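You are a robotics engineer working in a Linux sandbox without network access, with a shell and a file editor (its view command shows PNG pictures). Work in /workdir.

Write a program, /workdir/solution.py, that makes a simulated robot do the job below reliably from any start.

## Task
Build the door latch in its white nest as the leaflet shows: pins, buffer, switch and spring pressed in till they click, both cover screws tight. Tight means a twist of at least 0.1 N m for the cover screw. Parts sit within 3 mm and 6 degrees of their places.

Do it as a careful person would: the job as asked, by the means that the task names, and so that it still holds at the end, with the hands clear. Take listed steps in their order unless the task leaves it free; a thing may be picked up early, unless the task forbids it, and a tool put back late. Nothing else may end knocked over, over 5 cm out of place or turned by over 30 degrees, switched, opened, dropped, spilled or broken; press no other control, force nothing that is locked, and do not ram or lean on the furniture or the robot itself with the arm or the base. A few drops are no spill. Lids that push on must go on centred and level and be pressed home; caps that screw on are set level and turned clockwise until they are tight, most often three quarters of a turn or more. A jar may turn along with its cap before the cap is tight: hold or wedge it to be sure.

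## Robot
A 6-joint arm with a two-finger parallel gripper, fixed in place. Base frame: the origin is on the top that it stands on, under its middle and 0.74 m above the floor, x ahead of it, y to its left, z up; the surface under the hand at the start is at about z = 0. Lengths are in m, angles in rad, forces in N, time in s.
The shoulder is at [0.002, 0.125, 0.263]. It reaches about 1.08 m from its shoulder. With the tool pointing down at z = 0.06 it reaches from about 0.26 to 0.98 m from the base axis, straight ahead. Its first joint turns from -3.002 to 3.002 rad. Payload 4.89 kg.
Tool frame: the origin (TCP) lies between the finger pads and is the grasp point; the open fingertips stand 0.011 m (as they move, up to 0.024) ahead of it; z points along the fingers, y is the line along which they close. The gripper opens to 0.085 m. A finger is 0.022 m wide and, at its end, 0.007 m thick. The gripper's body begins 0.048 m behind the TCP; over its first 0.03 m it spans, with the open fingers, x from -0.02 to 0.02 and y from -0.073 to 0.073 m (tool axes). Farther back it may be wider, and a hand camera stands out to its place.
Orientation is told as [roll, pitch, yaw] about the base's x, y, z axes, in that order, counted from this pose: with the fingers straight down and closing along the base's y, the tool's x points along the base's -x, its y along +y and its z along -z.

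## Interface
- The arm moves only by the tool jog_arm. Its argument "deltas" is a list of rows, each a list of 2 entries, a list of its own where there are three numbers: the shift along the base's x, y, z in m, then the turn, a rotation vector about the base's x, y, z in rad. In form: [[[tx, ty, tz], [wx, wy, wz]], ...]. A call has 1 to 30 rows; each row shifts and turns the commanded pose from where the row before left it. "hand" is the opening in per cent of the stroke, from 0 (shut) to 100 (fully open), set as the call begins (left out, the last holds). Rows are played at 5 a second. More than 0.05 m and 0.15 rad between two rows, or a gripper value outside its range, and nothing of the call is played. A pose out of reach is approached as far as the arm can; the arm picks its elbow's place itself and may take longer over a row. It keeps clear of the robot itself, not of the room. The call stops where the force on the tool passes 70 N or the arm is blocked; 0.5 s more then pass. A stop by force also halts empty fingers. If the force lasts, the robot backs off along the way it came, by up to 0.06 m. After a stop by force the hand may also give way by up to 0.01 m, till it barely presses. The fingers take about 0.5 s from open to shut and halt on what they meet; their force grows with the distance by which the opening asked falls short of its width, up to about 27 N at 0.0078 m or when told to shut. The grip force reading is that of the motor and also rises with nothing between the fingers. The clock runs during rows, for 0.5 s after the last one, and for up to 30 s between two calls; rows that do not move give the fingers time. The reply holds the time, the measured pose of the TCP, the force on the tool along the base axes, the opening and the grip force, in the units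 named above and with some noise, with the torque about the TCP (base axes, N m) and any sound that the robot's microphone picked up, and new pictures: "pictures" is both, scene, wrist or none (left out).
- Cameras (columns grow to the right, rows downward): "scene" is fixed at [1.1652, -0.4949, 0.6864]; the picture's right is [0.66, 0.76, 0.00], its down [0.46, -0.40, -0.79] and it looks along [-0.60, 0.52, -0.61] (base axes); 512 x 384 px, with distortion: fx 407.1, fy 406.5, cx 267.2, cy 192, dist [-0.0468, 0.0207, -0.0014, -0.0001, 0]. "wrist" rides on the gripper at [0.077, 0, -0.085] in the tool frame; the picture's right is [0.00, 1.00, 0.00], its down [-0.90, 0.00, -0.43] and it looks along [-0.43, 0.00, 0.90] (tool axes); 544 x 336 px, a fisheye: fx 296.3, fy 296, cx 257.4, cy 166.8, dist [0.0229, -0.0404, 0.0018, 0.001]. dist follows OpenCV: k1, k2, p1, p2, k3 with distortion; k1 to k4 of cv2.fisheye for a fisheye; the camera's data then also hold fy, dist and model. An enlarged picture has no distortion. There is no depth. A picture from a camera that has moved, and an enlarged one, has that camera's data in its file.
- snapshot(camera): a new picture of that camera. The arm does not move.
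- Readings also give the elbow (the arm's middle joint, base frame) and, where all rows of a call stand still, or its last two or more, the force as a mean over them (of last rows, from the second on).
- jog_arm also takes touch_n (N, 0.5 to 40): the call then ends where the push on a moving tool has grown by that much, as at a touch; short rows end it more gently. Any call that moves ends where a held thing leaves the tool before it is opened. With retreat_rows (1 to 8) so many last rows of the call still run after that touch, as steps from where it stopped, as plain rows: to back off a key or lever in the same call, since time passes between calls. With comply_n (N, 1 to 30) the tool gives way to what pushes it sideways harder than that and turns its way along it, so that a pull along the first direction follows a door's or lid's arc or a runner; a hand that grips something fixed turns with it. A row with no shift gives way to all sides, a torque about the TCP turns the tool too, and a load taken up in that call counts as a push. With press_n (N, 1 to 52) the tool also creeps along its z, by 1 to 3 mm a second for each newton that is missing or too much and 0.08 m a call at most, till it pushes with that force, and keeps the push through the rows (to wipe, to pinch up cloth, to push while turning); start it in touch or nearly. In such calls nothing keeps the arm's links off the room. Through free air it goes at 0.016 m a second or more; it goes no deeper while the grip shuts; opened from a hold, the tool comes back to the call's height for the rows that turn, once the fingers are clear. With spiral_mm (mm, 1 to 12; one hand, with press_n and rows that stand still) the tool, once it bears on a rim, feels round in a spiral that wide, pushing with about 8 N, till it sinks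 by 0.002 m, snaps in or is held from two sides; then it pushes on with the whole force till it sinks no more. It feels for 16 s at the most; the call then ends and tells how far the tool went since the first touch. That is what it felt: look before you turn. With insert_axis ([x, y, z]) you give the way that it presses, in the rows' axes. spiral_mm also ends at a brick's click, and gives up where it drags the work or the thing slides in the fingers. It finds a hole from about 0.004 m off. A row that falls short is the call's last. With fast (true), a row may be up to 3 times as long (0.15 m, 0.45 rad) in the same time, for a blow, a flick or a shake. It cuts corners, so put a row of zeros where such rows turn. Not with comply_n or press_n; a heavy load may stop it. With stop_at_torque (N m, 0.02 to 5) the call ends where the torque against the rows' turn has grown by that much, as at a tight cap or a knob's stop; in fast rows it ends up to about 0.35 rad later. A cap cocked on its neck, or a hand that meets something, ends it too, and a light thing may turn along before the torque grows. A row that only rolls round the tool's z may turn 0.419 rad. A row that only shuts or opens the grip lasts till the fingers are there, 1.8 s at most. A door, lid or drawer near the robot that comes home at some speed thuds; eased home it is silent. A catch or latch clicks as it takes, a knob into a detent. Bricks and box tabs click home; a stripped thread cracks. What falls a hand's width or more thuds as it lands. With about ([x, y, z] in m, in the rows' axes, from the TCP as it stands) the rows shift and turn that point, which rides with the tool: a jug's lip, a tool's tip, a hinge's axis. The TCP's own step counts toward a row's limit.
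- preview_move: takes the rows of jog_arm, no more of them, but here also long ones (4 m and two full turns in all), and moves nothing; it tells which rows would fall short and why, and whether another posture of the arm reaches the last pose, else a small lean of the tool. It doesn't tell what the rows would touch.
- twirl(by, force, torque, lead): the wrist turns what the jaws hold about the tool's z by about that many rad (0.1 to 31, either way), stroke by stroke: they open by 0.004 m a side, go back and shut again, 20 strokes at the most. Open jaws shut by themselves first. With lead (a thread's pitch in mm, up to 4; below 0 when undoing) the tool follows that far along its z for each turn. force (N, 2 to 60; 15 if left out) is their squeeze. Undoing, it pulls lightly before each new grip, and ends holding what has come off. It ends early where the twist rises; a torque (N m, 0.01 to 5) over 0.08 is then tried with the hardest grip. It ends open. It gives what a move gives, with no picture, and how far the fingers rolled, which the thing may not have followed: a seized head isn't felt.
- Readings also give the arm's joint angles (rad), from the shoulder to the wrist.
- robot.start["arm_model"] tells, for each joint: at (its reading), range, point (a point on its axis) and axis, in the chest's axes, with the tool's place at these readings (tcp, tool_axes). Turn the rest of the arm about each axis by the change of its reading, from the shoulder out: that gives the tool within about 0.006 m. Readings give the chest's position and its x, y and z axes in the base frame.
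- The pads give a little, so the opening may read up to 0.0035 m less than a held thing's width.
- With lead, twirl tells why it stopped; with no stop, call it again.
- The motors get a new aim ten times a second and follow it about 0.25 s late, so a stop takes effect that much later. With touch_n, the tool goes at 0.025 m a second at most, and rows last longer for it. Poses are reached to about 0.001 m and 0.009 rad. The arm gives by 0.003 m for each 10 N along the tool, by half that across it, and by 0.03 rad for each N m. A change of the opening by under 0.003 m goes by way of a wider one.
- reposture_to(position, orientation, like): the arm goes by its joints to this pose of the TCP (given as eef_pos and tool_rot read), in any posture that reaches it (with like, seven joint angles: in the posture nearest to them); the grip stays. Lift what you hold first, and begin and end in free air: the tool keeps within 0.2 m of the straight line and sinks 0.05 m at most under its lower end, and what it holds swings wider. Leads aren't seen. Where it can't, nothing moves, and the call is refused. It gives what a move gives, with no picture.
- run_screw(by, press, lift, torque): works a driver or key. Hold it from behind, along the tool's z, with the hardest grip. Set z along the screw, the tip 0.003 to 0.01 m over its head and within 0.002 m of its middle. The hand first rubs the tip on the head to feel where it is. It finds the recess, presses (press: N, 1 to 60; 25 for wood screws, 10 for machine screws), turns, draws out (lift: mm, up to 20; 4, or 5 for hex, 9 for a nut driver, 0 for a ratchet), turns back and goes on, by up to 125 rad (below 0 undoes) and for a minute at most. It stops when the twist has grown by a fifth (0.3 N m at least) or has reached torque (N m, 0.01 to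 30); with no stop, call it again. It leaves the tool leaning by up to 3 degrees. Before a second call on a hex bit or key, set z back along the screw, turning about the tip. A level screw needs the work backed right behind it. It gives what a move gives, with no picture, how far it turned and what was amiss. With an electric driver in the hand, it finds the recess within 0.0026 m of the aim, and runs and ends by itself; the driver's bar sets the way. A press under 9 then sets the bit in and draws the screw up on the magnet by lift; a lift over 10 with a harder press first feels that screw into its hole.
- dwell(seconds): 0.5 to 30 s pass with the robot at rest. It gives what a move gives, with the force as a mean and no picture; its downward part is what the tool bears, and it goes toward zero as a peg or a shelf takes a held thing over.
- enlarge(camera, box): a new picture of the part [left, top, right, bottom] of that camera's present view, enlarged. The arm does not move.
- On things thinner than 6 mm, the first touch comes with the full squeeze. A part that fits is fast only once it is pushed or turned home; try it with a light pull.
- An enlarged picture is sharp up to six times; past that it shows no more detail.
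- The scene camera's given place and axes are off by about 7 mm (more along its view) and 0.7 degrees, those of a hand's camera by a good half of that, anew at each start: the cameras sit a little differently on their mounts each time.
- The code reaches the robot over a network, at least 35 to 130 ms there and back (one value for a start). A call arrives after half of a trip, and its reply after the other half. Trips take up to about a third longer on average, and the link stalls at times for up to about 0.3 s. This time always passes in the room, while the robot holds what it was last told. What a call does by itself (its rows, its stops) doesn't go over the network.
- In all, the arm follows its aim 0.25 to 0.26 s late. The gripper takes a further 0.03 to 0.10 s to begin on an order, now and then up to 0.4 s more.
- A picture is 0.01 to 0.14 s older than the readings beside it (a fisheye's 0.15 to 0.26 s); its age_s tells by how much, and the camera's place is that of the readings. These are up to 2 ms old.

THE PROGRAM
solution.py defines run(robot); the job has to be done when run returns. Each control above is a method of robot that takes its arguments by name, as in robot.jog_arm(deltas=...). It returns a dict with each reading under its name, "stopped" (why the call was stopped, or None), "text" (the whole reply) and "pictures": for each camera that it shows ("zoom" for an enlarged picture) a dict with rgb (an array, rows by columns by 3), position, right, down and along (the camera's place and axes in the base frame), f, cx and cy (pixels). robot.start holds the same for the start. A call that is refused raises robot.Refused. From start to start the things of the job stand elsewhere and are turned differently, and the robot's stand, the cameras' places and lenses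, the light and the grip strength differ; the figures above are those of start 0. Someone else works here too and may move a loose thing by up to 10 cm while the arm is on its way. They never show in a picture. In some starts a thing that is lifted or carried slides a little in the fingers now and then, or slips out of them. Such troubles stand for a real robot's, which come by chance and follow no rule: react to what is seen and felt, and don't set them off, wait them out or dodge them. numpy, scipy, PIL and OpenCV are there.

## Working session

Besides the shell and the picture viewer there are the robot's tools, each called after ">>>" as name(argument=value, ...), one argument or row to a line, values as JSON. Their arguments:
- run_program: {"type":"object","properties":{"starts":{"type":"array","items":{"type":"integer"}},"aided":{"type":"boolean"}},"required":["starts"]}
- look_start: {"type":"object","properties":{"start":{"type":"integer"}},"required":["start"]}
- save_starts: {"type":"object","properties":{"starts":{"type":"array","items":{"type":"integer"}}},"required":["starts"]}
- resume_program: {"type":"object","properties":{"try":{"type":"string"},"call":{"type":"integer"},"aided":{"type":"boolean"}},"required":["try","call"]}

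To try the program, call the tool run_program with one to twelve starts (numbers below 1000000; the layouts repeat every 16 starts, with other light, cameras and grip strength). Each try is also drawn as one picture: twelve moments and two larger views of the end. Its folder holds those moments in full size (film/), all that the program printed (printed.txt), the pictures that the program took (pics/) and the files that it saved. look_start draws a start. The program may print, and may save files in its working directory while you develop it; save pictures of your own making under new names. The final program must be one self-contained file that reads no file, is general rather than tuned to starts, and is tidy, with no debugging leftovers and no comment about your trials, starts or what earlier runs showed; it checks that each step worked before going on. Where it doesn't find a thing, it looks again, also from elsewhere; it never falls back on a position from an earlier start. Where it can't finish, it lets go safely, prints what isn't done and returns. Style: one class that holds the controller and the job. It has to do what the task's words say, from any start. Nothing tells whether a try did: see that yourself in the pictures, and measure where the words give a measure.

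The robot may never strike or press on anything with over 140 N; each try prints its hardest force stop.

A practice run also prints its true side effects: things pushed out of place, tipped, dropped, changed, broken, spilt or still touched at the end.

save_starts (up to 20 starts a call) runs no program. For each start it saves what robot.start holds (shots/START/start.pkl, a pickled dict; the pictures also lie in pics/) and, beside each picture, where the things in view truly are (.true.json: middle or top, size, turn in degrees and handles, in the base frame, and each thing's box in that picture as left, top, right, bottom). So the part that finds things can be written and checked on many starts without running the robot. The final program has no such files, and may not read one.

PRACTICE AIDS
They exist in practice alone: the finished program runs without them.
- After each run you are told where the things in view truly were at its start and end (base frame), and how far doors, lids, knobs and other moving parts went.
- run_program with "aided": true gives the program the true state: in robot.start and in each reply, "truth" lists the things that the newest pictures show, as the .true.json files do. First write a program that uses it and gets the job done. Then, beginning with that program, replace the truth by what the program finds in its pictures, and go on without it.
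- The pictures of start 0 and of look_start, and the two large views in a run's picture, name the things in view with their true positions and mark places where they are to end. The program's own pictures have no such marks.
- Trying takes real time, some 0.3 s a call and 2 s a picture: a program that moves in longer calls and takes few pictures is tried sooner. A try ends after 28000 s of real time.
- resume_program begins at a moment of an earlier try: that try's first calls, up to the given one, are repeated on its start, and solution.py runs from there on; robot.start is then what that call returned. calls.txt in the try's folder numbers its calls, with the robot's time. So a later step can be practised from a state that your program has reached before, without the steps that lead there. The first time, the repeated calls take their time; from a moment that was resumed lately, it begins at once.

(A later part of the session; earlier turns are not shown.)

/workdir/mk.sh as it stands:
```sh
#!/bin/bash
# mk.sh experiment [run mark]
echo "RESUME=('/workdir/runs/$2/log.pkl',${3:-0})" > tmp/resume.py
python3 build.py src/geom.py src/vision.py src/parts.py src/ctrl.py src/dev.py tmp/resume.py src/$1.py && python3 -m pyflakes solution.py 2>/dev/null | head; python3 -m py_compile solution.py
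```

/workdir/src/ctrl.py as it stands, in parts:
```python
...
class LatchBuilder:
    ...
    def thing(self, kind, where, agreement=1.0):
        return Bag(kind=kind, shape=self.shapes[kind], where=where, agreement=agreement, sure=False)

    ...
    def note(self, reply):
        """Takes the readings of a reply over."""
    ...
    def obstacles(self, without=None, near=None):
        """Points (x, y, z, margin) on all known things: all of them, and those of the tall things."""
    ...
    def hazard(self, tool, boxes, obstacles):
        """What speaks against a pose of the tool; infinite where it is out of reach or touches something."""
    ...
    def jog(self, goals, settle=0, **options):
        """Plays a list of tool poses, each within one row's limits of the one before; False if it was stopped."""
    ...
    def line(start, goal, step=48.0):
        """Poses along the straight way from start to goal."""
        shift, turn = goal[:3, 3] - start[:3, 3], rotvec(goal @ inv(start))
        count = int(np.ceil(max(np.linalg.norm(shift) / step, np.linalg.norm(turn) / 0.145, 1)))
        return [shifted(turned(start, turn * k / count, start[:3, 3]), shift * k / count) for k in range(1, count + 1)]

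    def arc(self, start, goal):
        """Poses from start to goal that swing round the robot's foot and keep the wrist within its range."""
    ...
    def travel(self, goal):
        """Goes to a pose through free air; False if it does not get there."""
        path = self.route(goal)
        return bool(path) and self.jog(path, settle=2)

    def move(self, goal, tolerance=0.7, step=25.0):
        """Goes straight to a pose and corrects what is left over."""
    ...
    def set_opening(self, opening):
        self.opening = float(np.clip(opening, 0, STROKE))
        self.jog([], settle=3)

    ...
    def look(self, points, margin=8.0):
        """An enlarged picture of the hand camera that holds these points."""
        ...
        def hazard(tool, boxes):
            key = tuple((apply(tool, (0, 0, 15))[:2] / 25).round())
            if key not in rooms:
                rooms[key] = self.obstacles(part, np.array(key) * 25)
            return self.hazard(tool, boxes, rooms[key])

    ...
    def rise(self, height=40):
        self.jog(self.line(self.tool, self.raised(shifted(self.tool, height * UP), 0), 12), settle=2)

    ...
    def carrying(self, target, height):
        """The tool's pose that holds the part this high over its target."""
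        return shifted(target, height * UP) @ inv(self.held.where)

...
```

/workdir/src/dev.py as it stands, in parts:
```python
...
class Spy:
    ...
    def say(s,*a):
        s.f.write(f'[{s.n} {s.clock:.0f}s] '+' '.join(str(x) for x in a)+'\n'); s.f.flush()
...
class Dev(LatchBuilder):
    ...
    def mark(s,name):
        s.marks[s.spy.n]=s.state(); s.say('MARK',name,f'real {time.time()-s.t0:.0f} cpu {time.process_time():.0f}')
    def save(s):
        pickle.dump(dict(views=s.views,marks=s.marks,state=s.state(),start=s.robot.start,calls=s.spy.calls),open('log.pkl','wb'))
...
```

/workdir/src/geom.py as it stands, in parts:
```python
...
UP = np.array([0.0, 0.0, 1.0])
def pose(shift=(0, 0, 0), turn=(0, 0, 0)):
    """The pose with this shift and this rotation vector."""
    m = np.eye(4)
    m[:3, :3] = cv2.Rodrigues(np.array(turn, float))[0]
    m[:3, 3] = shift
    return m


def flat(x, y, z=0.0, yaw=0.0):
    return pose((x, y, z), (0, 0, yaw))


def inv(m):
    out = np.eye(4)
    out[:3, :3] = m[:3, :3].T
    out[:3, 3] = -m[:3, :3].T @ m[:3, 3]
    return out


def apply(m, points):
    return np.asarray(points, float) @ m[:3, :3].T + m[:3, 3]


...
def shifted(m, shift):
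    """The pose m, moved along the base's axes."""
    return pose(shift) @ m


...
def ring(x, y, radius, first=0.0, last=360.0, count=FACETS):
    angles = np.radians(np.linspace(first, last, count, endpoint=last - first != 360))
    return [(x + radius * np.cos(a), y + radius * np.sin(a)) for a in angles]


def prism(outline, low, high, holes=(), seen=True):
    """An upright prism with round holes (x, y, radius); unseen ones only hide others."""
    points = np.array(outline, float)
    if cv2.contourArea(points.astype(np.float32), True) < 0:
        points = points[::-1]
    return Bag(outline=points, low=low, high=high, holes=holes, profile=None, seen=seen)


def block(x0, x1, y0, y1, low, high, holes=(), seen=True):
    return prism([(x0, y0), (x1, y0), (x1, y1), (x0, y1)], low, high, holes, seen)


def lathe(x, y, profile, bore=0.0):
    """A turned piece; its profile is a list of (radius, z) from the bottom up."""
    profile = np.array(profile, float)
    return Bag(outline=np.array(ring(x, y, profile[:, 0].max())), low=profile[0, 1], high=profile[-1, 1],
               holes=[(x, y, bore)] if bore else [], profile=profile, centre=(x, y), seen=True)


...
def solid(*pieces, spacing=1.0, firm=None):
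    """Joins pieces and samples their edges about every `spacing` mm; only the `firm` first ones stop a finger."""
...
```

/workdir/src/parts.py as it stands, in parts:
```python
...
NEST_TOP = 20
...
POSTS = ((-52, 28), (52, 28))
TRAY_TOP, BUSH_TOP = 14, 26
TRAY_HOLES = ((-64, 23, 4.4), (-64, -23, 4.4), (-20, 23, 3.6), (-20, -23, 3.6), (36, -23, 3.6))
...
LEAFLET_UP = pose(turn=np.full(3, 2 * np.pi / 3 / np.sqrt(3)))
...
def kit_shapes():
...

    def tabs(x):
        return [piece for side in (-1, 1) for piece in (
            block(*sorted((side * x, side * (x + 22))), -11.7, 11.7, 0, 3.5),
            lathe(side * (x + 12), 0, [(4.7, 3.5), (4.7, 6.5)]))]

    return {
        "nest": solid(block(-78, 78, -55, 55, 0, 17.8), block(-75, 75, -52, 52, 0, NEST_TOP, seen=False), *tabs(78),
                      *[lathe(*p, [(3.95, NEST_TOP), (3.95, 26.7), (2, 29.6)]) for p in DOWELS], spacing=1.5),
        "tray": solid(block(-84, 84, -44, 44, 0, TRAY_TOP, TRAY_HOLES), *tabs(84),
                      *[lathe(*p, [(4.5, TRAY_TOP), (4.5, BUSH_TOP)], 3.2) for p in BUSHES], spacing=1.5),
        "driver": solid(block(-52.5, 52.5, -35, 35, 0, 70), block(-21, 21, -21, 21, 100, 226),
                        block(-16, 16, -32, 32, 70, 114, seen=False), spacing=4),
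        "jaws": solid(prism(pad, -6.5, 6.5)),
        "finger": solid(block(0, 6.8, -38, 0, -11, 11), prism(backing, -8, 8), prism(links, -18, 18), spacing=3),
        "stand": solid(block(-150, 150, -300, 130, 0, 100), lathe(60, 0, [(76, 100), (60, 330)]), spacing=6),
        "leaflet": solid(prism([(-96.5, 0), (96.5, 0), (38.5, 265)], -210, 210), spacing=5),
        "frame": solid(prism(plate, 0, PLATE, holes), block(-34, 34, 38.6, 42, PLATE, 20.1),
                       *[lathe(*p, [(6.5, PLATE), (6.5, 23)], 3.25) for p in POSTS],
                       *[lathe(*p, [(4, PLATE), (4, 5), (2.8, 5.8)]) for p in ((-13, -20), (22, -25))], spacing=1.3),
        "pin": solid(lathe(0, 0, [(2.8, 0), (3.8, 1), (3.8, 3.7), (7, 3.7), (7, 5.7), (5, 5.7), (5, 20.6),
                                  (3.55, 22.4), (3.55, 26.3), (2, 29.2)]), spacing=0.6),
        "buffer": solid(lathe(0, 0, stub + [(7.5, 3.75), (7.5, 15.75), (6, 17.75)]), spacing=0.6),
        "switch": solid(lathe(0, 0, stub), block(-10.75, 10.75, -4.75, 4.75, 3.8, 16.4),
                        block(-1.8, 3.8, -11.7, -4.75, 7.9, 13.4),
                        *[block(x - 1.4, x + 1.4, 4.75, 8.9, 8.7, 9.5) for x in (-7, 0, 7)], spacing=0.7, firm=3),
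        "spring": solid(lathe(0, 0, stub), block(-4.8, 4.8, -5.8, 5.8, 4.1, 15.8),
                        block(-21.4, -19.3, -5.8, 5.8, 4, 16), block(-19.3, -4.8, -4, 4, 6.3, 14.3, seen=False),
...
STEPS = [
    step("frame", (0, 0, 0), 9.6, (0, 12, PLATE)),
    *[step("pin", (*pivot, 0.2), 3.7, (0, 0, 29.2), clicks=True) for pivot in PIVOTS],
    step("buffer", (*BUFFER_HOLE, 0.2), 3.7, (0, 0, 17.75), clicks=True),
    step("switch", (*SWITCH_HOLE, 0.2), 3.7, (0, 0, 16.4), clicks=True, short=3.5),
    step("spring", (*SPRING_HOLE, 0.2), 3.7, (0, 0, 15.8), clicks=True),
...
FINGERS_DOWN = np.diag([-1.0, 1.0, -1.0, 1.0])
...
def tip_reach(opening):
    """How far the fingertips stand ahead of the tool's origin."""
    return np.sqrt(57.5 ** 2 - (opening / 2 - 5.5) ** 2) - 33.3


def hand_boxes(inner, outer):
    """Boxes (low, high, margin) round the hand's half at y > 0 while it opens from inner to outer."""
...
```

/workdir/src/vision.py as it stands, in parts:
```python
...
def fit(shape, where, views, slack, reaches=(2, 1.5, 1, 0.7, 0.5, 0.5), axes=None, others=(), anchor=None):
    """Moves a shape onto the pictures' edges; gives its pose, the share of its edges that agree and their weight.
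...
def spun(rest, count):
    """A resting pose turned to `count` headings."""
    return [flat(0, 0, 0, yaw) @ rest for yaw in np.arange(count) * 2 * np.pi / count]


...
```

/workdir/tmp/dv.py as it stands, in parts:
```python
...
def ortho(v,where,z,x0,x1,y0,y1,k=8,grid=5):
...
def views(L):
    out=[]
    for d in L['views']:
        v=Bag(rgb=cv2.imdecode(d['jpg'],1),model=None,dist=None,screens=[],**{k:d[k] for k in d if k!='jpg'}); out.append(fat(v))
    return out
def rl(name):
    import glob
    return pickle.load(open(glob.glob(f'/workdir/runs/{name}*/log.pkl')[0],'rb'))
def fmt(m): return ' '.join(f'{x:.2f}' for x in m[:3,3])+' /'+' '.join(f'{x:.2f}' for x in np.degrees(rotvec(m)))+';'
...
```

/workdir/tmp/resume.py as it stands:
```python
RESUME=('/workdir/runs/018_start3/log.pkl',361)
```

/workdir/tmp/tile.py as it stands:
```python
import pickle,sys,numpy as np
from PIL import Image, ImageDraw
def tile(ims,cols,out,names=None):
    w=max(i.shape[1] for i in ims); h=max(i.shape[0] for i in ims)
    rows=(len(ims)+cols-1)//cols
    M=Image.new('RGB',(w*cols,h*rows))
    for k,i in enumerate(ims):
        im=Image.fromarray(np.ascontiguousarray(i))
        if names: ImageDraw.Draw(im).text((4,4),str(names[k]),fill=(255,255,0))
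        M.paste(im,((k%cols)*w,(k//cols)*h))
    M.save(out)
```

View /workdir/tmp/o.png

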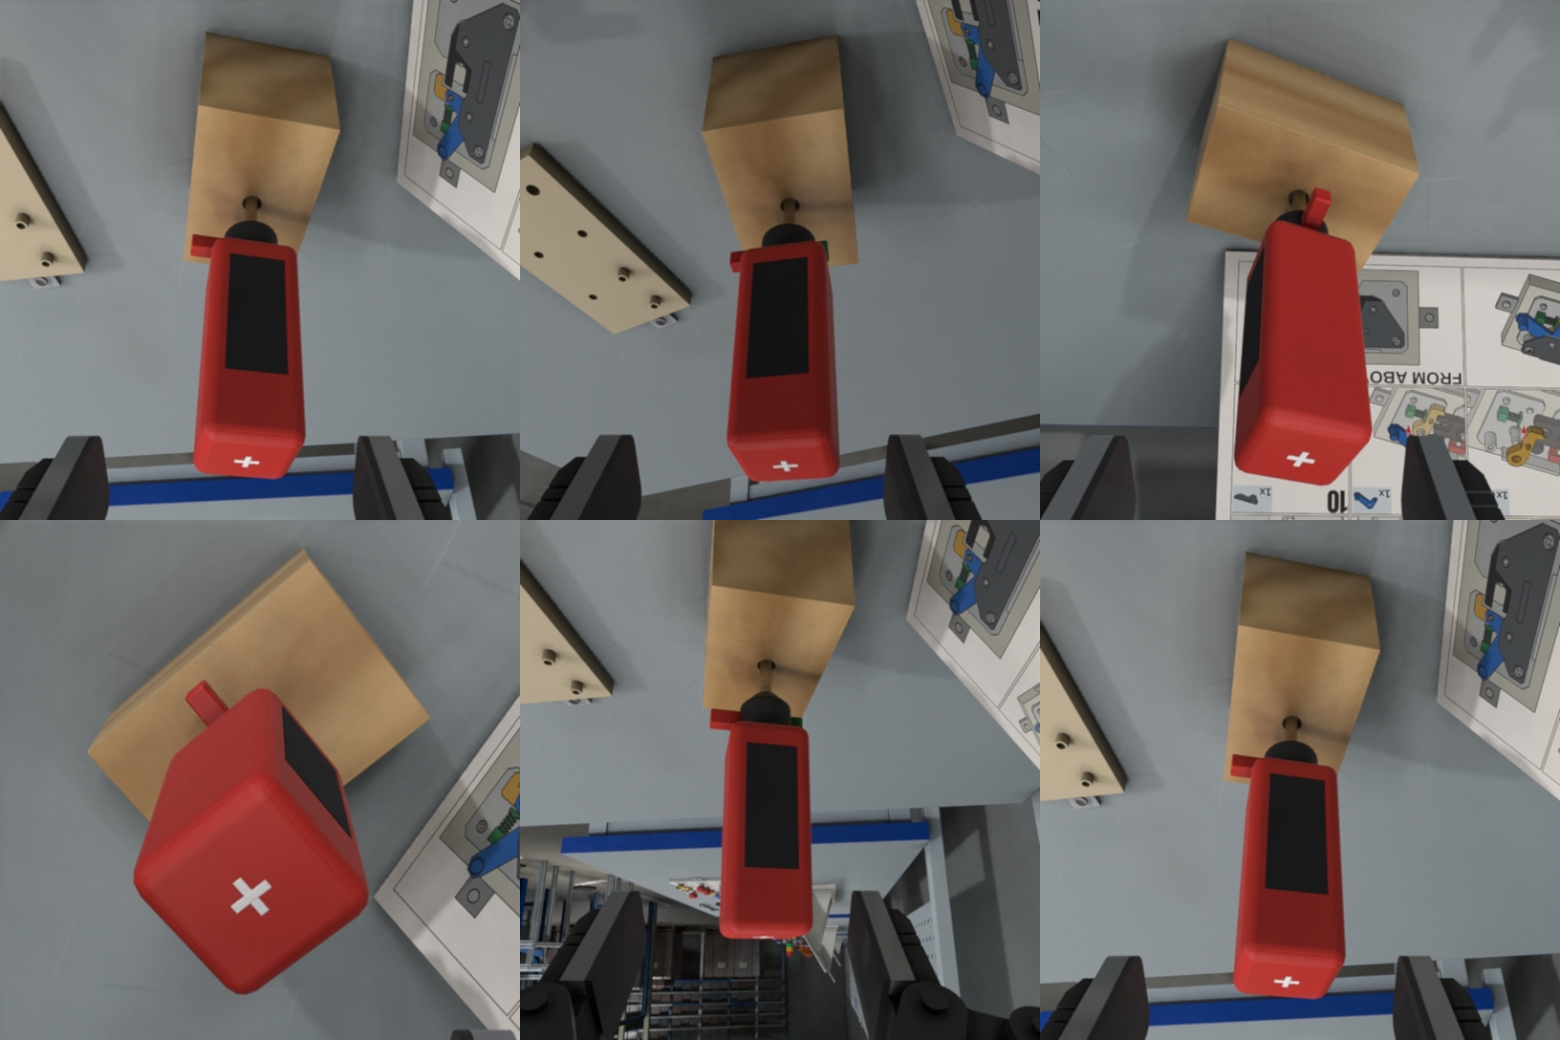

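```bash
cd /workdir/tmp; cat > t2.py <<'E'
from dv import *
L=rl('021_start3'); V=[v for v in views(L) if v.tag=='driver']
blk=solid(block(-52.5,52.5,-35,35,0,70,[(0,0,4.5)]),spacing=2)
f=fit(blk,flat(722,413,0,np.radians(-18)),V,(3,3,0.01,1e-4,1e-4,.1),(3,2,1.5,1,1)); print(fmt(f.where),f.agreement); D=f.where
Dt=D@pose((0,0,6),(0.008,0,0))@pose((0,0,-6))
YZ=LEAFLET_UP  # x->y, y->z, z->x
ims=[ortho(V[4],Dt@YZ,-21,-40,40,60,235,4,10),ortho(V[4],Dt@YZ,0,-40,40,60,235,4,10),ortho(V[1],Dt@YZ,0,-40,40,60,235,4,10)]
top=np.vstack([ortho(V[3],Dt,226,-30,30,-30,30,5.8,5)[:348,:348],ortho(V[3],Dt,112,-30,30,-45,15,5.8,5)[:348,:348],np.zeros((4,348,3),np.uint8)])
h=np.vstack([ortho(V[2],D,70,-10,10,-10,10,17.4,2)[:348,:348],ortho(V[1],D,70,-10,10,-10,10,17.4,2)[:348,:348],np.zeros((4,348,3),np.uint8)])
cv2.imwrite('o.png',cv2.cvtColor(np.hstack(ims+[top,h]),cv2.COLOR_RGB2BGR))
E
python3 t2.py
```

```text
722.39 413.56 -0.00 /0.00 -0.00 -18.17; 0.7561166597327468
```

View /workdir/tmp/o.png

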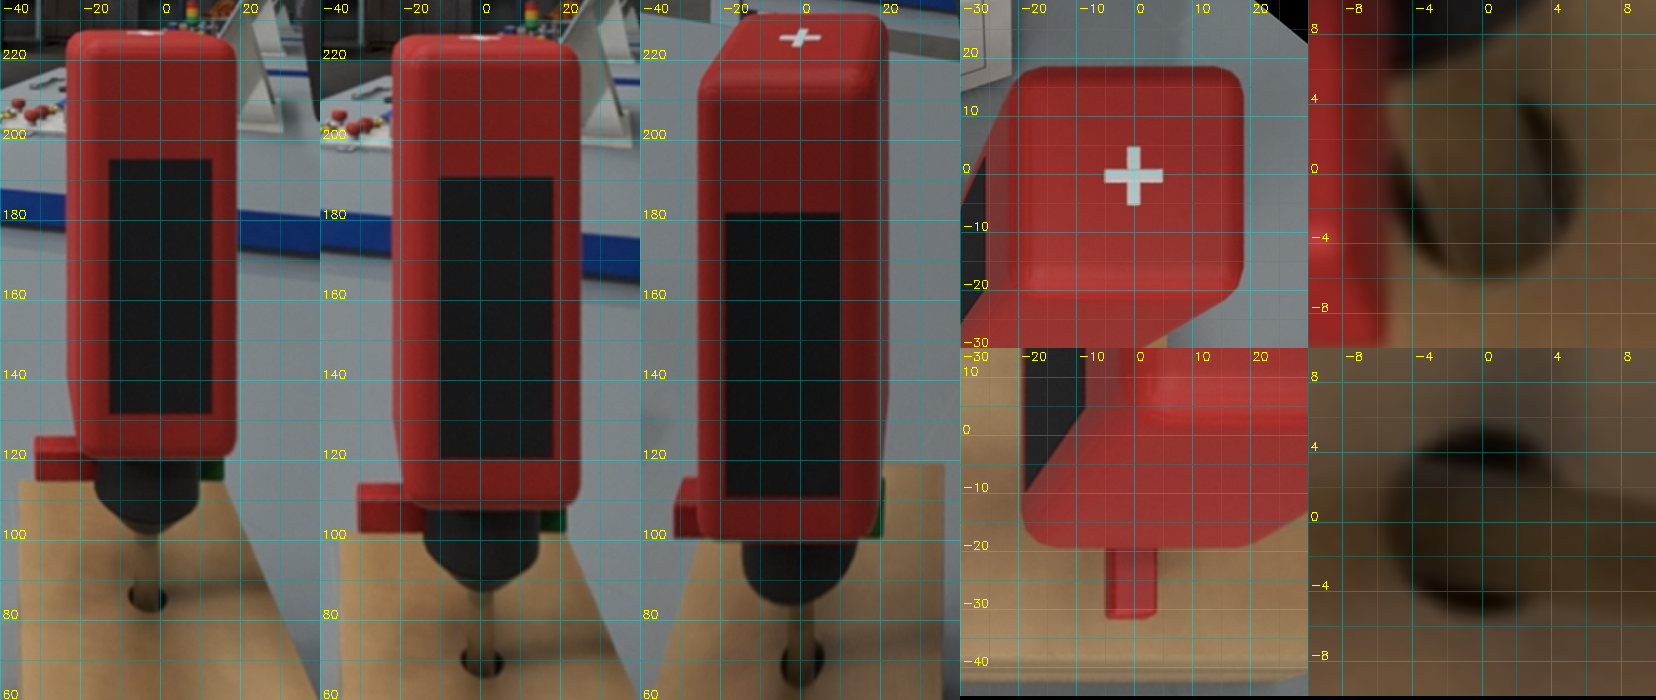

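```bash
cd /workdir; python3 - <<'E'
p=open('src/parts.py').read()
p=p.replace('''        "driver": solid(block(-52.5, 52.5, -35, 35, 0, 70), block(-21, 21, -21, 21, 100, 226),
                        block(-16, 16, -32, 32, 70, 114, seen=False), spacing=4),
''','''        "driver": solid(block(-52.5, 52.5, -35, 35, 0, 70), block(-21, 21, -21, 21, 100, 226),
                        block(-16, 16, -32, 32, 70, 114, seen=False), spacing=4),
        "block": solid(block(-52.5, 52.5, -35, 35, 0, BLOCK_TOP, [(0, 0, 5.3)]), spacing=2),
        "bit": solid(lathe(0, 0, [(0.8, 0), (3.2, 5), (3.2, 60)]), spacing=1),
        "handle": solid(prism(handle, 112, 218), block(-21.2, 21.2, -13, 13, 125.5, 189.5),
                        block(-5, 5, -1.1, 1.1, 218, 220), block(-1.1, 1.1, -5, 5, 218, 220),
                        lathe(0, 0, [(3.2, 64), (3.2, 86)]), lathe(0, 0, [(6, 86), (14, 98), (14, 112)]),
                        block(-4.5, 4.5, -31.5, 31.5, 98, 106, seen=False), spacing=2),
''')
p=p.replace('''    def tabs(x):''','''    handle = [point for k, (x, y) in enumerate(((16, 16), (-16, 16), (-16, -16), (16, -16)))
              for point in ring(x, y, 5, 90 * k, 90 * k + 90, 5)]

    def tabs(x):''')
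p=p.replace("TRAY_TOP, BUSH_TOP = 14, 26","TRAY_TOP, BUSH_TOP, BLOCK_TOP = 14, 26, 70")
open('src/parts.py','w').write(p)
E
cat > src/x_e.py <<'E'
PITCH=0
def run(robot):
    b=Dev(robot); say=b.say
    def tr(k): return [(t['name'][-6:],t['centre'],t.get('yaw'),t.get('tilt'),t.get('pivot'),t.get('axis') if 'shaft' in t['name'] else '',t.get('now')) for t in b.spy.truth or [] if any(x in t['name'] for x in k)]
    def rd(): return (fmt(b.tool),b.force.tolist(),b.reply['torque'],b.width,b.reply['grasp_force'],round(time.time()-b.t0))
    try:
        D=flat(722.39,413.56,0,np.radians(-18.17)); drv=D@pose((0,0,6),(0.008,-0.002,0))
        hold=flat(0,0,220-18)@pose(turn=(0,-np.radians(PITCH),0))@FINGERS_DOWN@pose((0,0,18-tip_reach(42)))
        g=drv@hold; b.opening=62
        say(b.travel(shifted(g,62*UP))); b.look([apply(drv,(0,0,200))],60)
        b.move(shifted(g,40*UP)); say(b.jog(b.line(b.tool,g,8),2,touch_n=5)); b.move(g); say(rd())
        b.set_opening(40); say(rd()); b.set_opening(0); say(rd())
        b.fixed['driver']=b.thing('block',D); b.held=Bag(kind='bit',shape=b.shapes['bit'],where=inv(b.tool)@drv,width=42,reading=b.width)
        for k in range(3):
            b.jog(b.line(b.tool,b.tool@pose(-27*(inv(b.tool)@drv)[:3,2]*-1),6),2); say(rd())
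        b.look([apply(b.tool@b.held.where,(0,0,z)) for z in (0,60)],10); say(fmt(b.tool@b.held.where),tr(['driver']))
        seat=b.fixed["nest"].where @ flat(0, 0, NEST_TOP+6) @ STEPS[10].seat; top=apply(seat,(0,0,16))
        opts=[shifted(s,top+20*UP)@inv(b.held.where) for s in spun(np.eye(4),24)]
        goal=min(opts,key=lambda t:b.hazard(t,hand_boxes(42,42),b.obstacles())); tgt=shifted(goal@b.held.where,-20*UP)
        b.jog(b.line(b.tool,shifted(b.tool,20*UP))); b.jog(b.arc(b.tool,shifted(goal,30*UP)),2); b.move(goal)
        b.look([top,top+50*UP],12); say(fmt(b.tool@b.held.where),tr(['driver','cover screw']))
        b.tgt=tgt; b.mark('over')
    except Exception:
        say(traceback.format_exc())
    b.save()
E
./mk.sh x_e 021_start3 395
```

```text
(no output)
```

>>> resume_program(
  try="021_start3",
  call=395,
  aided=true,
)

```text
start 3: the program ran to its end; ended at 749 s after 19 calls; force stops 0; side effects: dl driver power is still touched; picture: runs/022_start3/film.png
truly, at the start (base frame, m): latch frame middle [0.364, 0.047, 0.012], turned -175.0 degrees; latch claw middle [0.413, 0.166, 0.008], turned -23.0 degrees; latch pawl middle [0.15, 0.338, 0.008], turned -10.0 degrees; release lever middle [0.238, 0.303, 0.01], turned 52.0 degrees; latch cover middle [0.359, 0.342, 0.009], turned 27.0 degrees; pivot pin middle [0.552, 0.155, 0.015], turned 24.0 degrees; pivot pin middle [0.486, 0.451, 0.015], turned 134.0 degrees; rubber buffer middle [0.583, 0.399, 0.009], turned 121.0 degrees; micro switch middle [0.515, 0.376, 0.008], turned -60.0 degrees; pawl spring middle [0.741, 0.145, 0.007], turned -165.0 degrees; cover screw middle [0.788, 0.121, 0.008], turned 6.0 degrees; leaflet middle [0.56, 0.601, 0.133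], turned 0.0 degrees
truly, at the end (base frame, m): latch frame middle [0.5, 0.27, 0.032], turned 0.0 degrees; latch claw middle [0.487, 0.261, 0.034], turned 1.0 degrees; latch pawl middle [0.523, 0.263, 0.034], turned -2.0 degrees; release lever middle [0.549, 0.269, 0.046], turned -1.0 degrees; latch cover middle [0.5, 0.279, 0.051], turned 0.0 degrees; pivot pin middle [0.474, 0.262, 0.035], turned -19.0 degrees; pawl spring middle [0.543, 0.256, 0.028], turned 0.0 degrees; cover screw middle [0.448, 0.298, 0.048], turned 19.0 degrees; electric cross screwdriver middle [0.449, 0.298, 0.229], turned 15.0 degrees; way bar (green end pushed in: it drives in; red: o middle [0.45, 0.293, 0.178], slid to 0.005 (shut -0.005, open 0.005); electric cross screwdriver shaft middle [0.449, 0.297, 0.125], turned to 0.0 degrees (shut 0.0, open 360.0); leaflet middle [0.56, 0.601, 0.133], turned 0.0 degrees; tool block middle [0.723, 0.413, 0.035], turned -18.0 degrees
truly, parts that move: way bar (green end pushed in: it drives in; red: o slides from -5 (shut) to 5 (open) mm: 5 at the start, 5 to 5 on the way, 5 at the end; electric cross screwdriver shaft turns from 0 (shut) to 360 (open) degrees: -0 at the start, -0 to -0 on the way, 0 at the end
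```

```bash
cd /workdir; sed 's/array//g' runs/022_start3/trace.txt | cut -c1-600; cd tmp; python3 - <<'E'
from dv import *
L=rl('022_start3'); V=views(L); S=kit_shapes()
im=[cv2.resize(v.rgb,(520,520)) for v in V[:3]]
cv2.imwrite('o.png',cv2.cvtColor(np.hstack(im),cv2.COLOR_RGB2BGR))
E
```

```text
[397 727s] True
[402 733s] True
[403 735s] ('721.20 412.20 211.80 /-28.3 -177.5 -0.3;', [0.1, 0.6, 0.4], [0.0, 0.03, -0.01], 62.9, 0.2, 8)
[404 736s] ('721.10 412.20 211.90 /-28.3 -177.5 -0.3;', [-0.2, 0.5, 0.0], [0.03, -0.02, -0.01], 41.7, 5.4, 9)
[405 737s] ('721.10 412.20 211.90 /-28.3 -177.5 -0.2;', [0.1, -0.3, 0.0], [0.0, 0.01, -0.02], 41.7, 25.7, 10)
[406 739s] ('722.00 412.70 238.20 /-28.3 -177.5 -0.2;', [-0.7, -0.9, -3.2], [-0.03, 0.02, 0.0], 41.7, 26.6, 11)
[407 741s] ('721.70 411.80 266.00 /-28.3 -177.5 -0.2;', [0.5, 0.5, -3.0], [0.0, 0.0, 0.0], 41.7, 26.3, 12)
[408 743s] ('721.00 411.60 293.40 /-28.3 -177.5 -0.2;', [-0.1, -0.4, -3.9], [0.0, 0.02, 0.0], 41.7, 25.8, 14)
[409 743s] 722.29 412.96 87.50 /0.4 -0.2 -18.2; [('driver', [0.722, 0.412, 0.24], -18.0, 1, None, '', None), (' shaft', [0.722, 0.413, 0.136], None, None, [0.722, 0.413, 0.087], [0.0, -0.01, 1.0], 0.0)]
[414 749s] 448.98 296.96 76.19 /-0.2 -0.1 15.0; [(' screw', [0.448, 0.298, 0.048], 19.0, 0, None, '', None), ('driver', [0.449, 0.298, 0.229], 15.0, 0, None, '', None), (' shaft', [0.449, 0.297, 0.125], None, None, [0.449, 0.297, 0.076], [0.0, 0.0, 1.0], 0.0)]
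[414 749s] MARK over real 21 cpu 1
```

View /workdir/tmp/o.png

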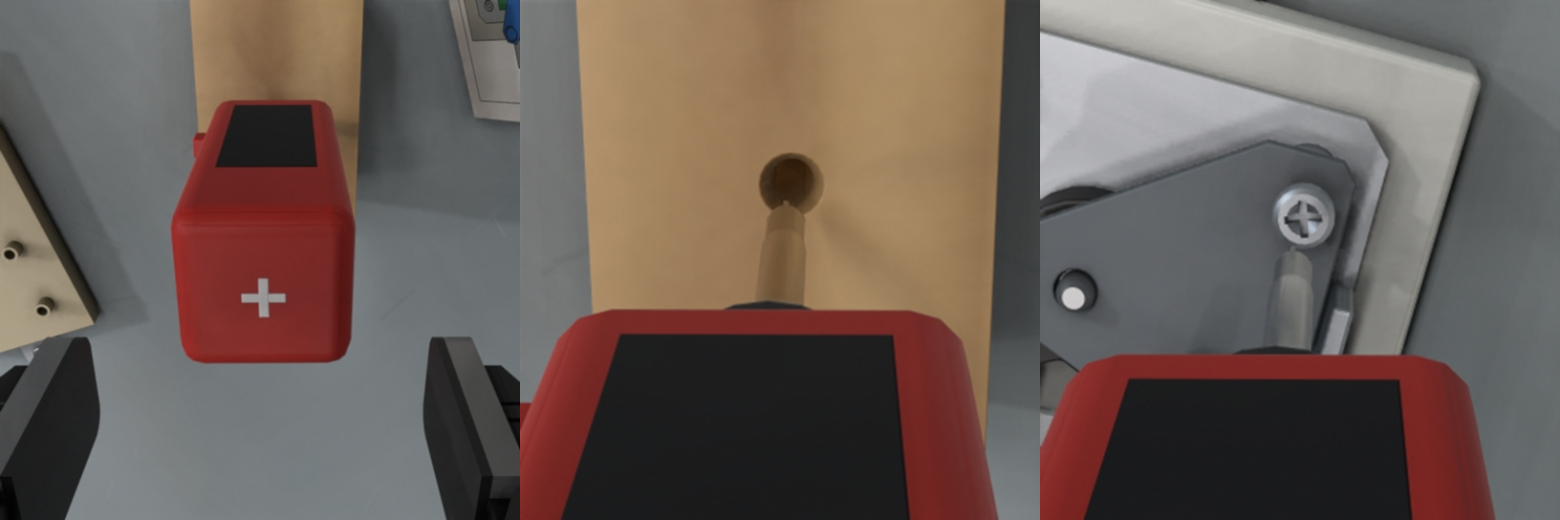

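```bash
cd /workdir; cat > src/x_f.py <<'E'
def run(robot):
    b=Dev(robot); say=b.say
    def tr(k): return [(t['name'][-6:],t['centre'],t.get('yaw'),t.get('tilt'),t.get('pivot'),t.get('axis') if 'shaft' in t['name'] else '',t.get('now')) for t in b.spy.truth or [] if any(x in t['name'] for x in k)]
    def rd(): return (fmt(b.tool@b.held.where),b.force.tolist(),b.reply['torque'],b.width,b.reply['grasp_force'],round(time.time()-b.t0))
    try:
        top=b.tgt[:3,3]
        b.move(b.carrying(b.tgt,5),0.5); say(rd())
        for k in range(2):
            r=b.note(b.robot.run_screw(by=60,press=10,torque=0.5)); say(r['text'].replace('\n',' / ')); say(rd())
            b.look([top,top+50*UP],12); say(tr(['driver','cover screw']))
            b.move(b.carrying(b.tgt,0),0.5)
        b.rise(15); b.look([top,top+50*UP],12); say(tr(['driver','cover screw']))
    except Exception:
        say(traceback.format_exc())
    b.save()
E
./mk.sh x_f 022_start3 414
```

```text
(no output)
```

>>> resume_program(
  try="022_start3",
  call=414,
  aided=true,
)

```text
start 3: the program ran to its end; ended at 756 s after 6 calls; force stops 0; side effects: dl driver power is still touched; picture: runs/023_start3/film.png
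truly, at the start (base frame, m): latch frame middle [0.364, 0.047, 0.012], turned -175.0 degrees; latch claw middle [0.413, 0.166, 0.008], turned -23.0 degrees; latch pawl middle [0.15, 0.338, 0.008], turned -10.0 degrees; release lever middle [0.238, 0.303, 0.01], turned 52.0 degrees; latch cover middle [0.359, 0.342, 0.009], turned 27.0 degrees; pivot pin middle [0.552, 0.155, 0.015], turned 24.0 degrees; pivot pin middle [0.486, 0.451, 0.015], turned 134.0 degrees; rubber buffer middle [0.583, 0.399, 0.009], turned 121.0 degrees; micro switch middle [0.515, 0.376, 0.008], turned -60.0 degrees; pawl spring middle [0.741, 0.145, 0.007], turned -165.0 degrees; cover screw middle [0.788, 0.121, 0.008], turned 6.0 degrees; leaflet middle [0.56, 0.601, 0.133], turned 0.0 degrees
truly, at the end (base frame, m): latch frame middle [0.5, 0.27, 0.032], turned 0.0 degrees; latch claw middle [0.487, 0.261, 0.034], turned 1.0 degrees; latch pawl middle [0.523, 0.263, 0.034], turned -2.0 degrees; release lever middle [0.549, 0.269, 0.046], turned -1.0 degrees; latch cover middle [0.5, 0.279, 0.051], turned 0.0 degrees; pivot pin middle [0.474, 0.262, 0.035], turned -19.0 degrees; pawl spring middle [0.543, 0.256, 0.028], turned 0.0 degrees; cover screw middle [0.448, 0.298, 0.048], turned 19.0 degrees; electric cross screwdriver middle [0.448, 0.298, 0.214], turned 15.0 degrees; way bar (green end pushed in: it drives in; red: o middle [0.449, 0.293, 0.164], slid to 0.005 (shut -0.005, open 0.005); electric cross screwdriver shaft middle [0.448, 0.298, 0.11], turned to 0.0 degrees (shut 0.0, open 360.0); leaflet middle [0.56, 0.601, 0.133], turned 0.0 degrees; tool block middle [0.723, 0.413, 0.035], turned -18.0 degrees
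truly, parts that move: way bar (green end pushed in: it drives in; red: o slides from -5 (shut) to 5 (open) mm: 5 at the start, 5 to 5 on the way, 5 at the end; electric cross screwdriver shaft turns from 0 (shut) to 360 (open) degrees: -0 at the start, -0 to -0 on the way, 0 at the end
```

```bash
cd /workdir; sed 's/array//g' runs/023_start3/trace.txt | cut -c1-900
```

```text
[419 756s] ('447.70 299.13 61.49 /0.3 0.2 14.9;', [-0.8, 0.5, -3.0], [-0.01, 0.02, 0.02], 42.1, 26.2, 6)
[419 756s] Traceback (most recent call last):
  File "solution.py", line 1484, in run
    r=b.note(b.robot.run_screw(by=60,press=10,torque=0.5)); say(r['text'].replace('\n',' / ')); say(rd())
             ~~~~~~~~~~~~~~~~~^^^^^^^^^^^^^^^^^^^^^^^^^^^
  File "solution.py", line 1420, in call
    r=getattr(s.r,name)(**k); s.n+=1; s.clock=r.get('clock',s.clock)
           ~~~~~~~~~~~~^^
Refused: null is not a number from 0 to 20
```

```bash
cd /workdir; sed -i 's/run_screw(by=60,press=10,torque=0.5)/run_screw(by=60,press=10,lift=4,torque=0.5)/' src/x_f.py; ./mk.sh x_f 022_start3 414
```

```text
(no output)
```

>>> resume_program(
  try="022_start3",
  call=414,
  aided=true,
)

```text
start 3: the program ran to its end; ended at 955 s after 19 calls; force stops 0; side effects: dl driver power is still touched; picture: runs/024_start3/film.png
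truly, at the start (base frame, m): latch frame middle [0.364, 0.047, 0.012], turned -175.0 degrees; latch claw middle [0.413, 0.166, 0.008], turned -23.0 degrees; latch pawl middle [0.15, 0.338, 0.008], turned -10.0 degrees; release lever middle [0.238, 0.303, 0.01], turned 52.0 degrees; latch cover middle [0.359, 0.342, 0.009], turned 27.0 degrees; pivot pin middle [0.552, 0.155, 0.015], turned 24.0 degrees; pivot pin middle [0.486, 0.451, 0.015], turned 134.0 degrees; rubber buffer middle [0.583, 0.399, 0.009], turned 121.0 degrees; micro switch middle [0.515, 0.376, 0.008], turned -60.0 degrees; pawl spring middle [0.741, 0.145, 0.007], turned -165.0 degrees; cover screw middle [0.788, 0.121, 0.008], turned 6.0 degrees; leaflet middle [0.56, 0.601, 0.133], turned 0.0 degrees
truly, at the end (base frame, m): latch frame middle [0.5, 0.27, 0.032], turned 0.0 degrees; latch claw middle [0.487, 0.261, 0.034], turned 0.0 degrees; latch pawl middle [0.523, 0.263, 0.034], turned -2.0 degrees; release lever middle [0.549, 0.269, 0.046], turned -1.0 degrees; latch cover middle [0.5, 0.279, 0.051], turned 0.0 degrees; pivot pin middle [0.474, 0.262, 0.035], turned -19.0 degrees; pawl spring middle [0.543, 0.256, 0.028], turned 0.0 degrees; cover screw middle [0.448, 0.298, 0.048], turned 18.0 degrees; electric cross screwdriver middle [0.449, 0.298, 0.224], turned 15.0 degrees; way bar (green end pushed in: it drives in; red: o middle [0.449, 0.293, 0.173], slid to 0.005 (shut -0.005, open 0.005); electric cross screwdriver shaft middle [0.447, 0.297, 0.12], turned to 0.0 degrees (shut 0.0, open 360.0); leaflet middle [0.56, 0.601, 0.133], turned 0.0 degrees; tool block middle [0.723, 0.413, 0.035], turned -18.0 degrees
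truly, parts that move: way bar (green end pushed in: it drives in; red: o slides from -5 (shut) to 5 (open) mm: 5 at the start, 5 to 5 on the way, 5 at the end; electric cross screwdriver shaft turns from 0 (shut) to 360 (open) degrees: 0 at the start, 0 to 0 on the way, 0 at the end
```

```bash
cd /workdir; sed 's/array//g' runs/024_start3/trace.txt | cut -c1-900
```

```text
[419 755s] ('447.70 298.53 60.89 /0.3 0.2 14.9;', [0.3, -0.1, -2.4], [-0.01, 0.01, 0.02], 42.1, 25.6, 5)
[420 849s]     run_screw {'by': 60, 'press': 10, 'lift': 4, 'torque': 0.5} | turned: 0.0 / stopped: the bit has found no recess F [-0.2, 0.2, -2.2] w 0.0421
[420 849s] clock: 849.4 / eef_pos: [0.4494, 0.2971, 0.2602] / tool_rot: [-0.002, 0.014, 0.262] / ft_force: [-0.2, 0.2, -2.2] / torque: [0.02, -0.01, -0.01] / width: 0.0421 / grasp_force: 26.2 / joint angles: [0.375, 0.066, 0.0, 1.991, 2.044, 1.571, 0.113] / elbow: [0.0838, 0.0165, 0.6877] / chest position: [0.0001, 0.0, 0.2633] / chest axes: [[1.0, 0.0, 0.0], [0.0, 1.0, 0.0], [0.0, 0.0, 1.0]] / turned: 0.0 / stopped: the bit has found no recess
[420 849s] ('448.11 297.87 54.30 /0.2 0.4 14.9;', [-0.2, 0.2, -2.2], [0.02, -0.01, -0.01], 42.1, 26.2, 137)
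[421 849s] [(' screw', [0.448, 0.298, 0.048], 19.0, 0, None, '', None), ('driver', [0.45, 0.297, 0.207], 15.0, 1, None, '', None), (' shaft', [0.448, 0.298, 0.103], None, None, [0.448, 0.298, 0.054], [0.01, 0.0, 1.0], 0.0)]
[426 948s]     run_screw {'by': 60, 'press': 10, 'lift': 4, 'torque': 0.5} | turned: 0.0 / stopped: the bit has found no recess F [0.5, 0.2, -3.5] w 0.0421
[426 948s] clock: 948.5 / eef_pos: [0.4468, 0.2984, 0.2615] / tool_rot: [-0.014, -0.002, 0.262] / ft_force: [0.5, 0.2, -3.5] / torque: [0.0, 0.02, 0.0] / width: 0.0421 / grasp_force: 26.1 / joint angles: [0.386, 0.058, 0.0, 2.002, 2.059, 1.585, 0.126] / elbow: [0.0797, 0.0168, 0.6846] / chest position: [0.0001, 0.0, 0.2633] / chest axes: [[1.0, 0.0, 0.0], [0.0, 1.0, 0.0], [0.0, 0.0, 1.0]] / turned: 0.0 / stopped: the bit has found no recess
[426 948s] ('449.33 297.63 55.61 /-0.3 -0.6 15.0;', [0.5, 0.2, -3.5], [0.0, 0.02, 0.0], 42.1, 26.1, 282)
[427 948s] [(' screw', [0.448, 0.298, 0.048], 18.0, 0, None, '', None), ('driver', [0.448, 0.298, 0.208], 15.0, 0, None, '', None), (' shaft', [0.448, 0.297, 0.104], None, None, [0.448, 0.297, 0.055], [0.0, 0.01, 1.0], 0.0)]
[433 955s] [(' screw', [0.448, 0.298, 0.048], 18.0, 0, None, '', None), ('driver', [0.449, 0.298, 0.224], 15.0, 1, None, '', None), (' shaft', [0.447, 0.297, 0.12], None, None, [0.446, 0.297, 0.071], [0.02, 0.0, 1.0], 0.0)]
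```

```bash
cd /workdir; cat > src/x_f.py <<'E'
def run(robot):
    b=Dev(robot); say=b.say
    def tr(k): return [(t['name'][-6:],t['centre'],t.get('yaw'),t.get('tilt'),t.get('pivot'),t.get('now')) for t in b.spy.truth or [] if any(x in t['name'] for x in k)]
    def rd(): return (fmt(b.tool@b.held.where),b.force.tolist(),b.reply['torque'],b.width,b.reply['grasp_force'],round(time.time()-b.t0))
    try:
        top=b.tgt[:3,3]
        b.move(b.carrying(b.tgt,5),0.5); say(rd())
        b.jog(b.line(b.tool,b.carrying(b.tgt,-5),2),2,touch_n=3); say(rd())
        for f in (4,7,10,13,16,16,20):
            b.jog([],8,press_n=f); say(f,rd())
            b.look([top,top+50*UP],12); say(tr(['driver','cover screw']))
        b.rise(15); b.look([top,top+50*UP],12); say(tr(['driver','cover screw']))
    except Exception:
        say(traceback.format_exc())
    b.save()
E
./mk.sh x_f 022_start3 414
```

```text
(no output)
```

>>> resume_program(
  try="022_start3",
  call=414,
  aided=true,
)

```text
start 3: the program ran to its end; ended at 775 s after 22 calls; force stops 0; side effects: dl driver power is still touched; picture: runs/025_start3/film.png
truly, at the start (base frame, m): latch frame middle [0.364, 0.047, 0.012], turned -175.0 degrees; latch claw middle [0.413, 0.166, 0.008], turned -23.0 degrees; latch pawl middle [0.15, 0.338, 0.008], turned -10.0 degrees; release lever middle [0.238, 0.303, 0.01], turned 52.0 degrees; latch cover middle [0.359, 0.342, 0.009], turned 27.0 degrees; pivot pin middle [0.552, 0.155, 0.015], turned 24.0 degrees; pivot pin middle [0.486, 0.451, 0.015], turned 134.0 degrees; rubber buffer middle [0.583, 0.399, 0.009], turned 121.0 degrees; micro switch middle [0.515, 0.376, 0.008], turned -60.0 degrees; pawl spring middle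 [0.741, 0.145, 0.007], turned -165.0 degrees; cover screw middle [0.788, 0.121, 0.008], turned 6.0 degrees; leaflet middle [0.56, 0.601, 0.133], turned 0.0 degrees
truly, at the end (base frame, m): latch frame middle [0.5, 0.27, 0.032], turned 0.0 degrees; latch claw middle [0.487, 0.261, 0.034], turned 1.0 degrees; latch pawl middle [0.523, 0.263, 0.034], turned -2.0 degrees; release lever middle [0.549, 0.269, 0.046], turned -1.0 degrees; latch cover middle [0.5, 0.279, 0.051], turned 0.0 degrees; pivot pin middle [0.474, 0.262, 0.035], turned -19.0 degrees; pawl spring middle [0.543, 0.256, 0.028], turned 0.0 degrees; cover screw middle [0.448, 0.298, 0.048], turned 19.0 degrees; electric cross screwdriver middle [0.449, 0.298, 0.213], turned 15.0 degrees; way bar (green end pushed in: it drives in; red: o middle [0.45, 0.293, 0.162], slid to 0.005 (shut -0.005, open 0.005); electric cross screwdriver shaft middle [0.449, 0.298, 0.109], turned to 0.0 degrees (shut 0.0, open 360.0); leaflet middle [0.56, 0.601, 0.133], turned 0.0 degrees; tool block middle [0.723, 0.413, 0.035], turned -18.0 degrees
truly, parts that move: way bar (green end pushed in: it drives in; red: o slides from -5 (shut) to 5 (open) mm: 5 at the start, 5 to 5 on the way, 5 at the end; electric cross screwdriver shaft turns from 0 (shut) to 360 (open) degrees: 0 at the start, 0 to 0 on the way, 0 at the end
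```

```bash
cd /workdir; sed 's/array//g' runs/025_start3/trace.txt | cut -c1-400
```

```text
[419 755s] ('447.30 298.58 61.09 /0.3 0.2 14.9;', [0.3, -0.1, -2.4], [-0.01, 0.01, 0.02], 42.1, 25.6, 5)
[420 757s]     jog_arm {'touch_n': 3} | stopped in row 6: the force on the tool changed by as much as was asked; the commanded pose now lies on the row's line, as far along as the tool got F [-0.4, 0.5, -1.8] w 0.0421
[420 757s] ('448.18 297.85 53.29 /-0.1 -0.0 15.5;', [-0.4, 0.5, -1.8], [0.09, 0.03, -0.01], 42.1, 26.2, 7)
[421 759s] 4 ('447.88 298.04 53.29 /-0.1 0.1 15.5;', [-1.1, 0.3, 2.8], [0.01, 0.02, -0.01], 42.1, 26.4, 10)
[422 759s] [(' screw', [0.448, 0.298, 0.048], 19.0, 0, None, None), ('driver', [0.448, 0.298, 0.206], 15.0, 0, None, None), (' shaft', [0.448, 0.298, 0.102], None, None, [0.448, 0.298, 0.053], 0.0)]
[423 762s] 7 ('448.13 297.94 53.29 /-0.2 0.1 15.5;', [-0.1, 0.1, 3.8], [-0.03, 0.07, 0.04], 42.1, 26.3, 15)
[424 762s] [(' screw', [0.448, 0.298, 0.048], 19.0, 0, None, None), ('driver', [0.449, 0.298, 0.206], 15.0, 0, None, None), (' shaft', [0.448, 0.298, 0.102], None, None, [0.448, 0.298, 0.053], 0.0)]
[425 764s] 10 ('448.08 298.14 53.29 /-0.1 0.1 15.5;', [-2.0, -0.5, 5.5], [-0.01, 0.14, 0.0], 42.1, 26.6, 20)
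[426 764s] [(' screw', [0.448, 0.298, 0.048], 19.0, 0, None, None), ('driver', [0.449, 0.298, 0.206], 15.0, 0, None, None), (' shaft', [0.448, 0.298, 0.102], None, None, [0.448, 0.298, 0.053], 0.0)]
[427 766s] 13 ('448.08 298.33 53.49 /-0.1 0.2 15.4;', [-0.5, -0.5, 10.4], [-0.04, 0.21, -0.03], 42.1, 25.7, 25)
[428 766s] [(' screw', [0.448, 0.298, 0.048], 19.0, 0, None, None), ('driver', [0.449, 0.298, 0.206], 15.0, 0, None, None), (' shaft', [0.448, 0.298, 0.102], None, None, [0.448, 0.298, 0.053], 0.0)]
[429 769s] 16 ('448.18 298.13 53.49 /-0.1 0.2 15.4;', [-1.0, 0.2, 12.0], [0.0, 0.21, -0.03], 42.1, 26.1, 31)
[430 769s] [(' screw', [0.448, 0.298, 0.048], 19.0, 0, None, None), ('driver', [0.449, 0.298, 0.206], 15.0, 0, None, None), (' shaft', [0.448, 0.298, 0.102], None, None, [0.448, 0.298, 0.053], 0.0)]
[431 771s] 16 ('448.17 297.94 53.19 /-0.0 0.1 15.4;', [-1.0, 0.4, 12.6], [0.04, 0.22, 0.0], 42.1, 26.0, 36)
[432 771s] [(' screw', [0.448, 0.298, 0.048], 19.0, 0, None, None), ('driver', [0.449, 0.298, 0.206], 15.0, 0, None, None), (' shaft', [0.448, 0.298, 0.102], None, None, [0.448, 0.298, 0.053], 0.0)]
[433 773s] 20 ('448.57 298.04 53.19 /-0.0 0.1 15.4;', [-0.9, -0.6, 17.1], [0.01, 0.25, -0.01], 42.1, 25.8, 41)
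[434 773s] [(' screw', [0.448, 0.298, 0.048], 19.0, 0, None, None), ('driver', [0.449, 0.298, 0.206], 15.0, 0, None, None), (' shaft', [0.448, 0.298, 0.102], None, None, [0.448, 0.298, 0.053], 0.0)]
[436 775s] [(' screw', [0.448, 0.298, 0.048], 19.0, 0, None, None), ('driver', [0.449, 0.298, 0.213], 15.0, 0, None, None), (' shaft', [0.449, 0.298, 0.109], None, None, [0.448, 0.297, 0.06], 0.0)]
```

```bash
cd /workdir; cat > src/x_f.py <<'E'
def run(robot):
    b=Dev(robot); say=b.say
    def tr(k): return [(t['name'][-6:],t['centre'],t.get('yaw'),t.get('tilt'),t.get('pivot'),t.get('now')) for t in b.spy.truth or [] if any(x in t['name'] for x in k)]
    def rd(): return (fmt(b.tool@b.held.where),b.force.tolist(),b.reply['torque'],b.width,b.reply['grasp_force'],round(time.time()-b.t0))
    try:
        top=b.tgt[:3,3]
        b.move(b.carrying(b.tgt,5),0.5); say(rd())
        b.jog(b.line(b.tool,b.carrying(b.tgt,-5),2),2,touch_n=3); say(rd())
        b.jog([],5,press_n=12)
        for k in range(6):
            t=b.tool@b.held.where
            b.jog([t@flat(0,0,0,-0.08*i)@inv(b.held.where) for i in range(1,5)],2,press_n=12); say(k,rd())
            b.look([top,top+20*UP],10); say(tr(['driver','cover screw']))
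        b.rise(15); b.look([top,top+50*UP],12); say(tr(['driver','cover screw']))
    except Exception:
        say(traceback.format_exc())
    b.save()
E
./mk.sh x_f 022_start3 414
```

```text
(no output)
```

>>> resume_program(
  try="022_start3",
  call=414,
  aided=true,
)

```text
start 3: the program ran to its end; ended at 772 s after 21 calls; force stops 0; side effects: dl driver power is still touched; picture: runs/026_start3/film.png
truly, at the start (base frame, m): latch frame middle [0.364, 0.047, 0.012], turned -175.0 degrees; latch claw middle [0.413, 0.166, 0.008], turned -23.0 degrees; latch pawl middle [0.15, 0.338, 0.008], turned -10.0 degrees; release lever middle [0.238, 0.303, 0.01], turned 52.0 degrees; latch cover middle [0.359, 0.342, 0.009], turned 27.0 degrees; pivot pin middle [0.552, 0.155, 0.015], turned 24.0 degrees; pivot pin middle [0.486, 0.451, 0.015], turned 134.0 degrees; rubber buffer middle [0.583, 0.399, 0.009], turned 121.0 degrees; micro switch middle [0.515, 0.376, 0.008], turned -60.0 degrees; pawl spring middle [0.741, 0.145, 0.007], turned -165.0 degrees; cover screw middle [0.788, 0.121, 0.008], turned 6.0 degrees; leaflet middle [0.56, 0.601, 0.133], turned 0.0 degrees
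truly, at the end (base frame, m): latch frame middle [0.5, 0.27, 0.032], turned 0.0 degrees; latch claw middle [0.487, 0.261, 0.034], turned 1.0 degrees; latch pawl middle [0.523, 0.263, 0.034], turned -2.0 degrees; release lever middle [0.549, 0.269, 0.046], turned -1.0 degrees; latch cover middle [0.5, 0.279, 0.051], turned 0.0 degrees; pivot pin middle [0.474, 0.262, 0.035], turned -19.0 degrees; pawl spring middle [0.543, 0.256, 0.028], turned 0.0 degrees; cover screw middle [0.448, 0.298, 0.048], turned -90.0 degrees; cover screw middle [0.545, 0.298, 0.05], turned -121.0 degrees; electric cross screwdriver middle [0.449, 0.297, 0.215], turned -94.0 degrees; way bar (green end pushed in: it drives in; red: o middle [0.443, 0.298, 0.165], slid to 0.005 (shut -0.005, open 0.005); electric cross screwdriver shaft middle [0.448, 0.297, 0.112], turned to 0.0 degrees (shut 0.0, open 360.0); leaflet middle [0.56, 0.601, 0.133], turned 0.0 degrees; tool block middle [0.723, 0.413, 0.035], turned -18.0 degrees
truly, parts that move: way bar (green end pushed in: it drives in; red: o slides from -5 (shut) to 5 (open) mm: 5 at the start, 5 to 5 on the way, 5 at the end; electric cross screwdriver shaft turns from 0 (shut) to 360 (open) degrees: 0 at the start, 0 to 0 on the way, 0 at the end
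```

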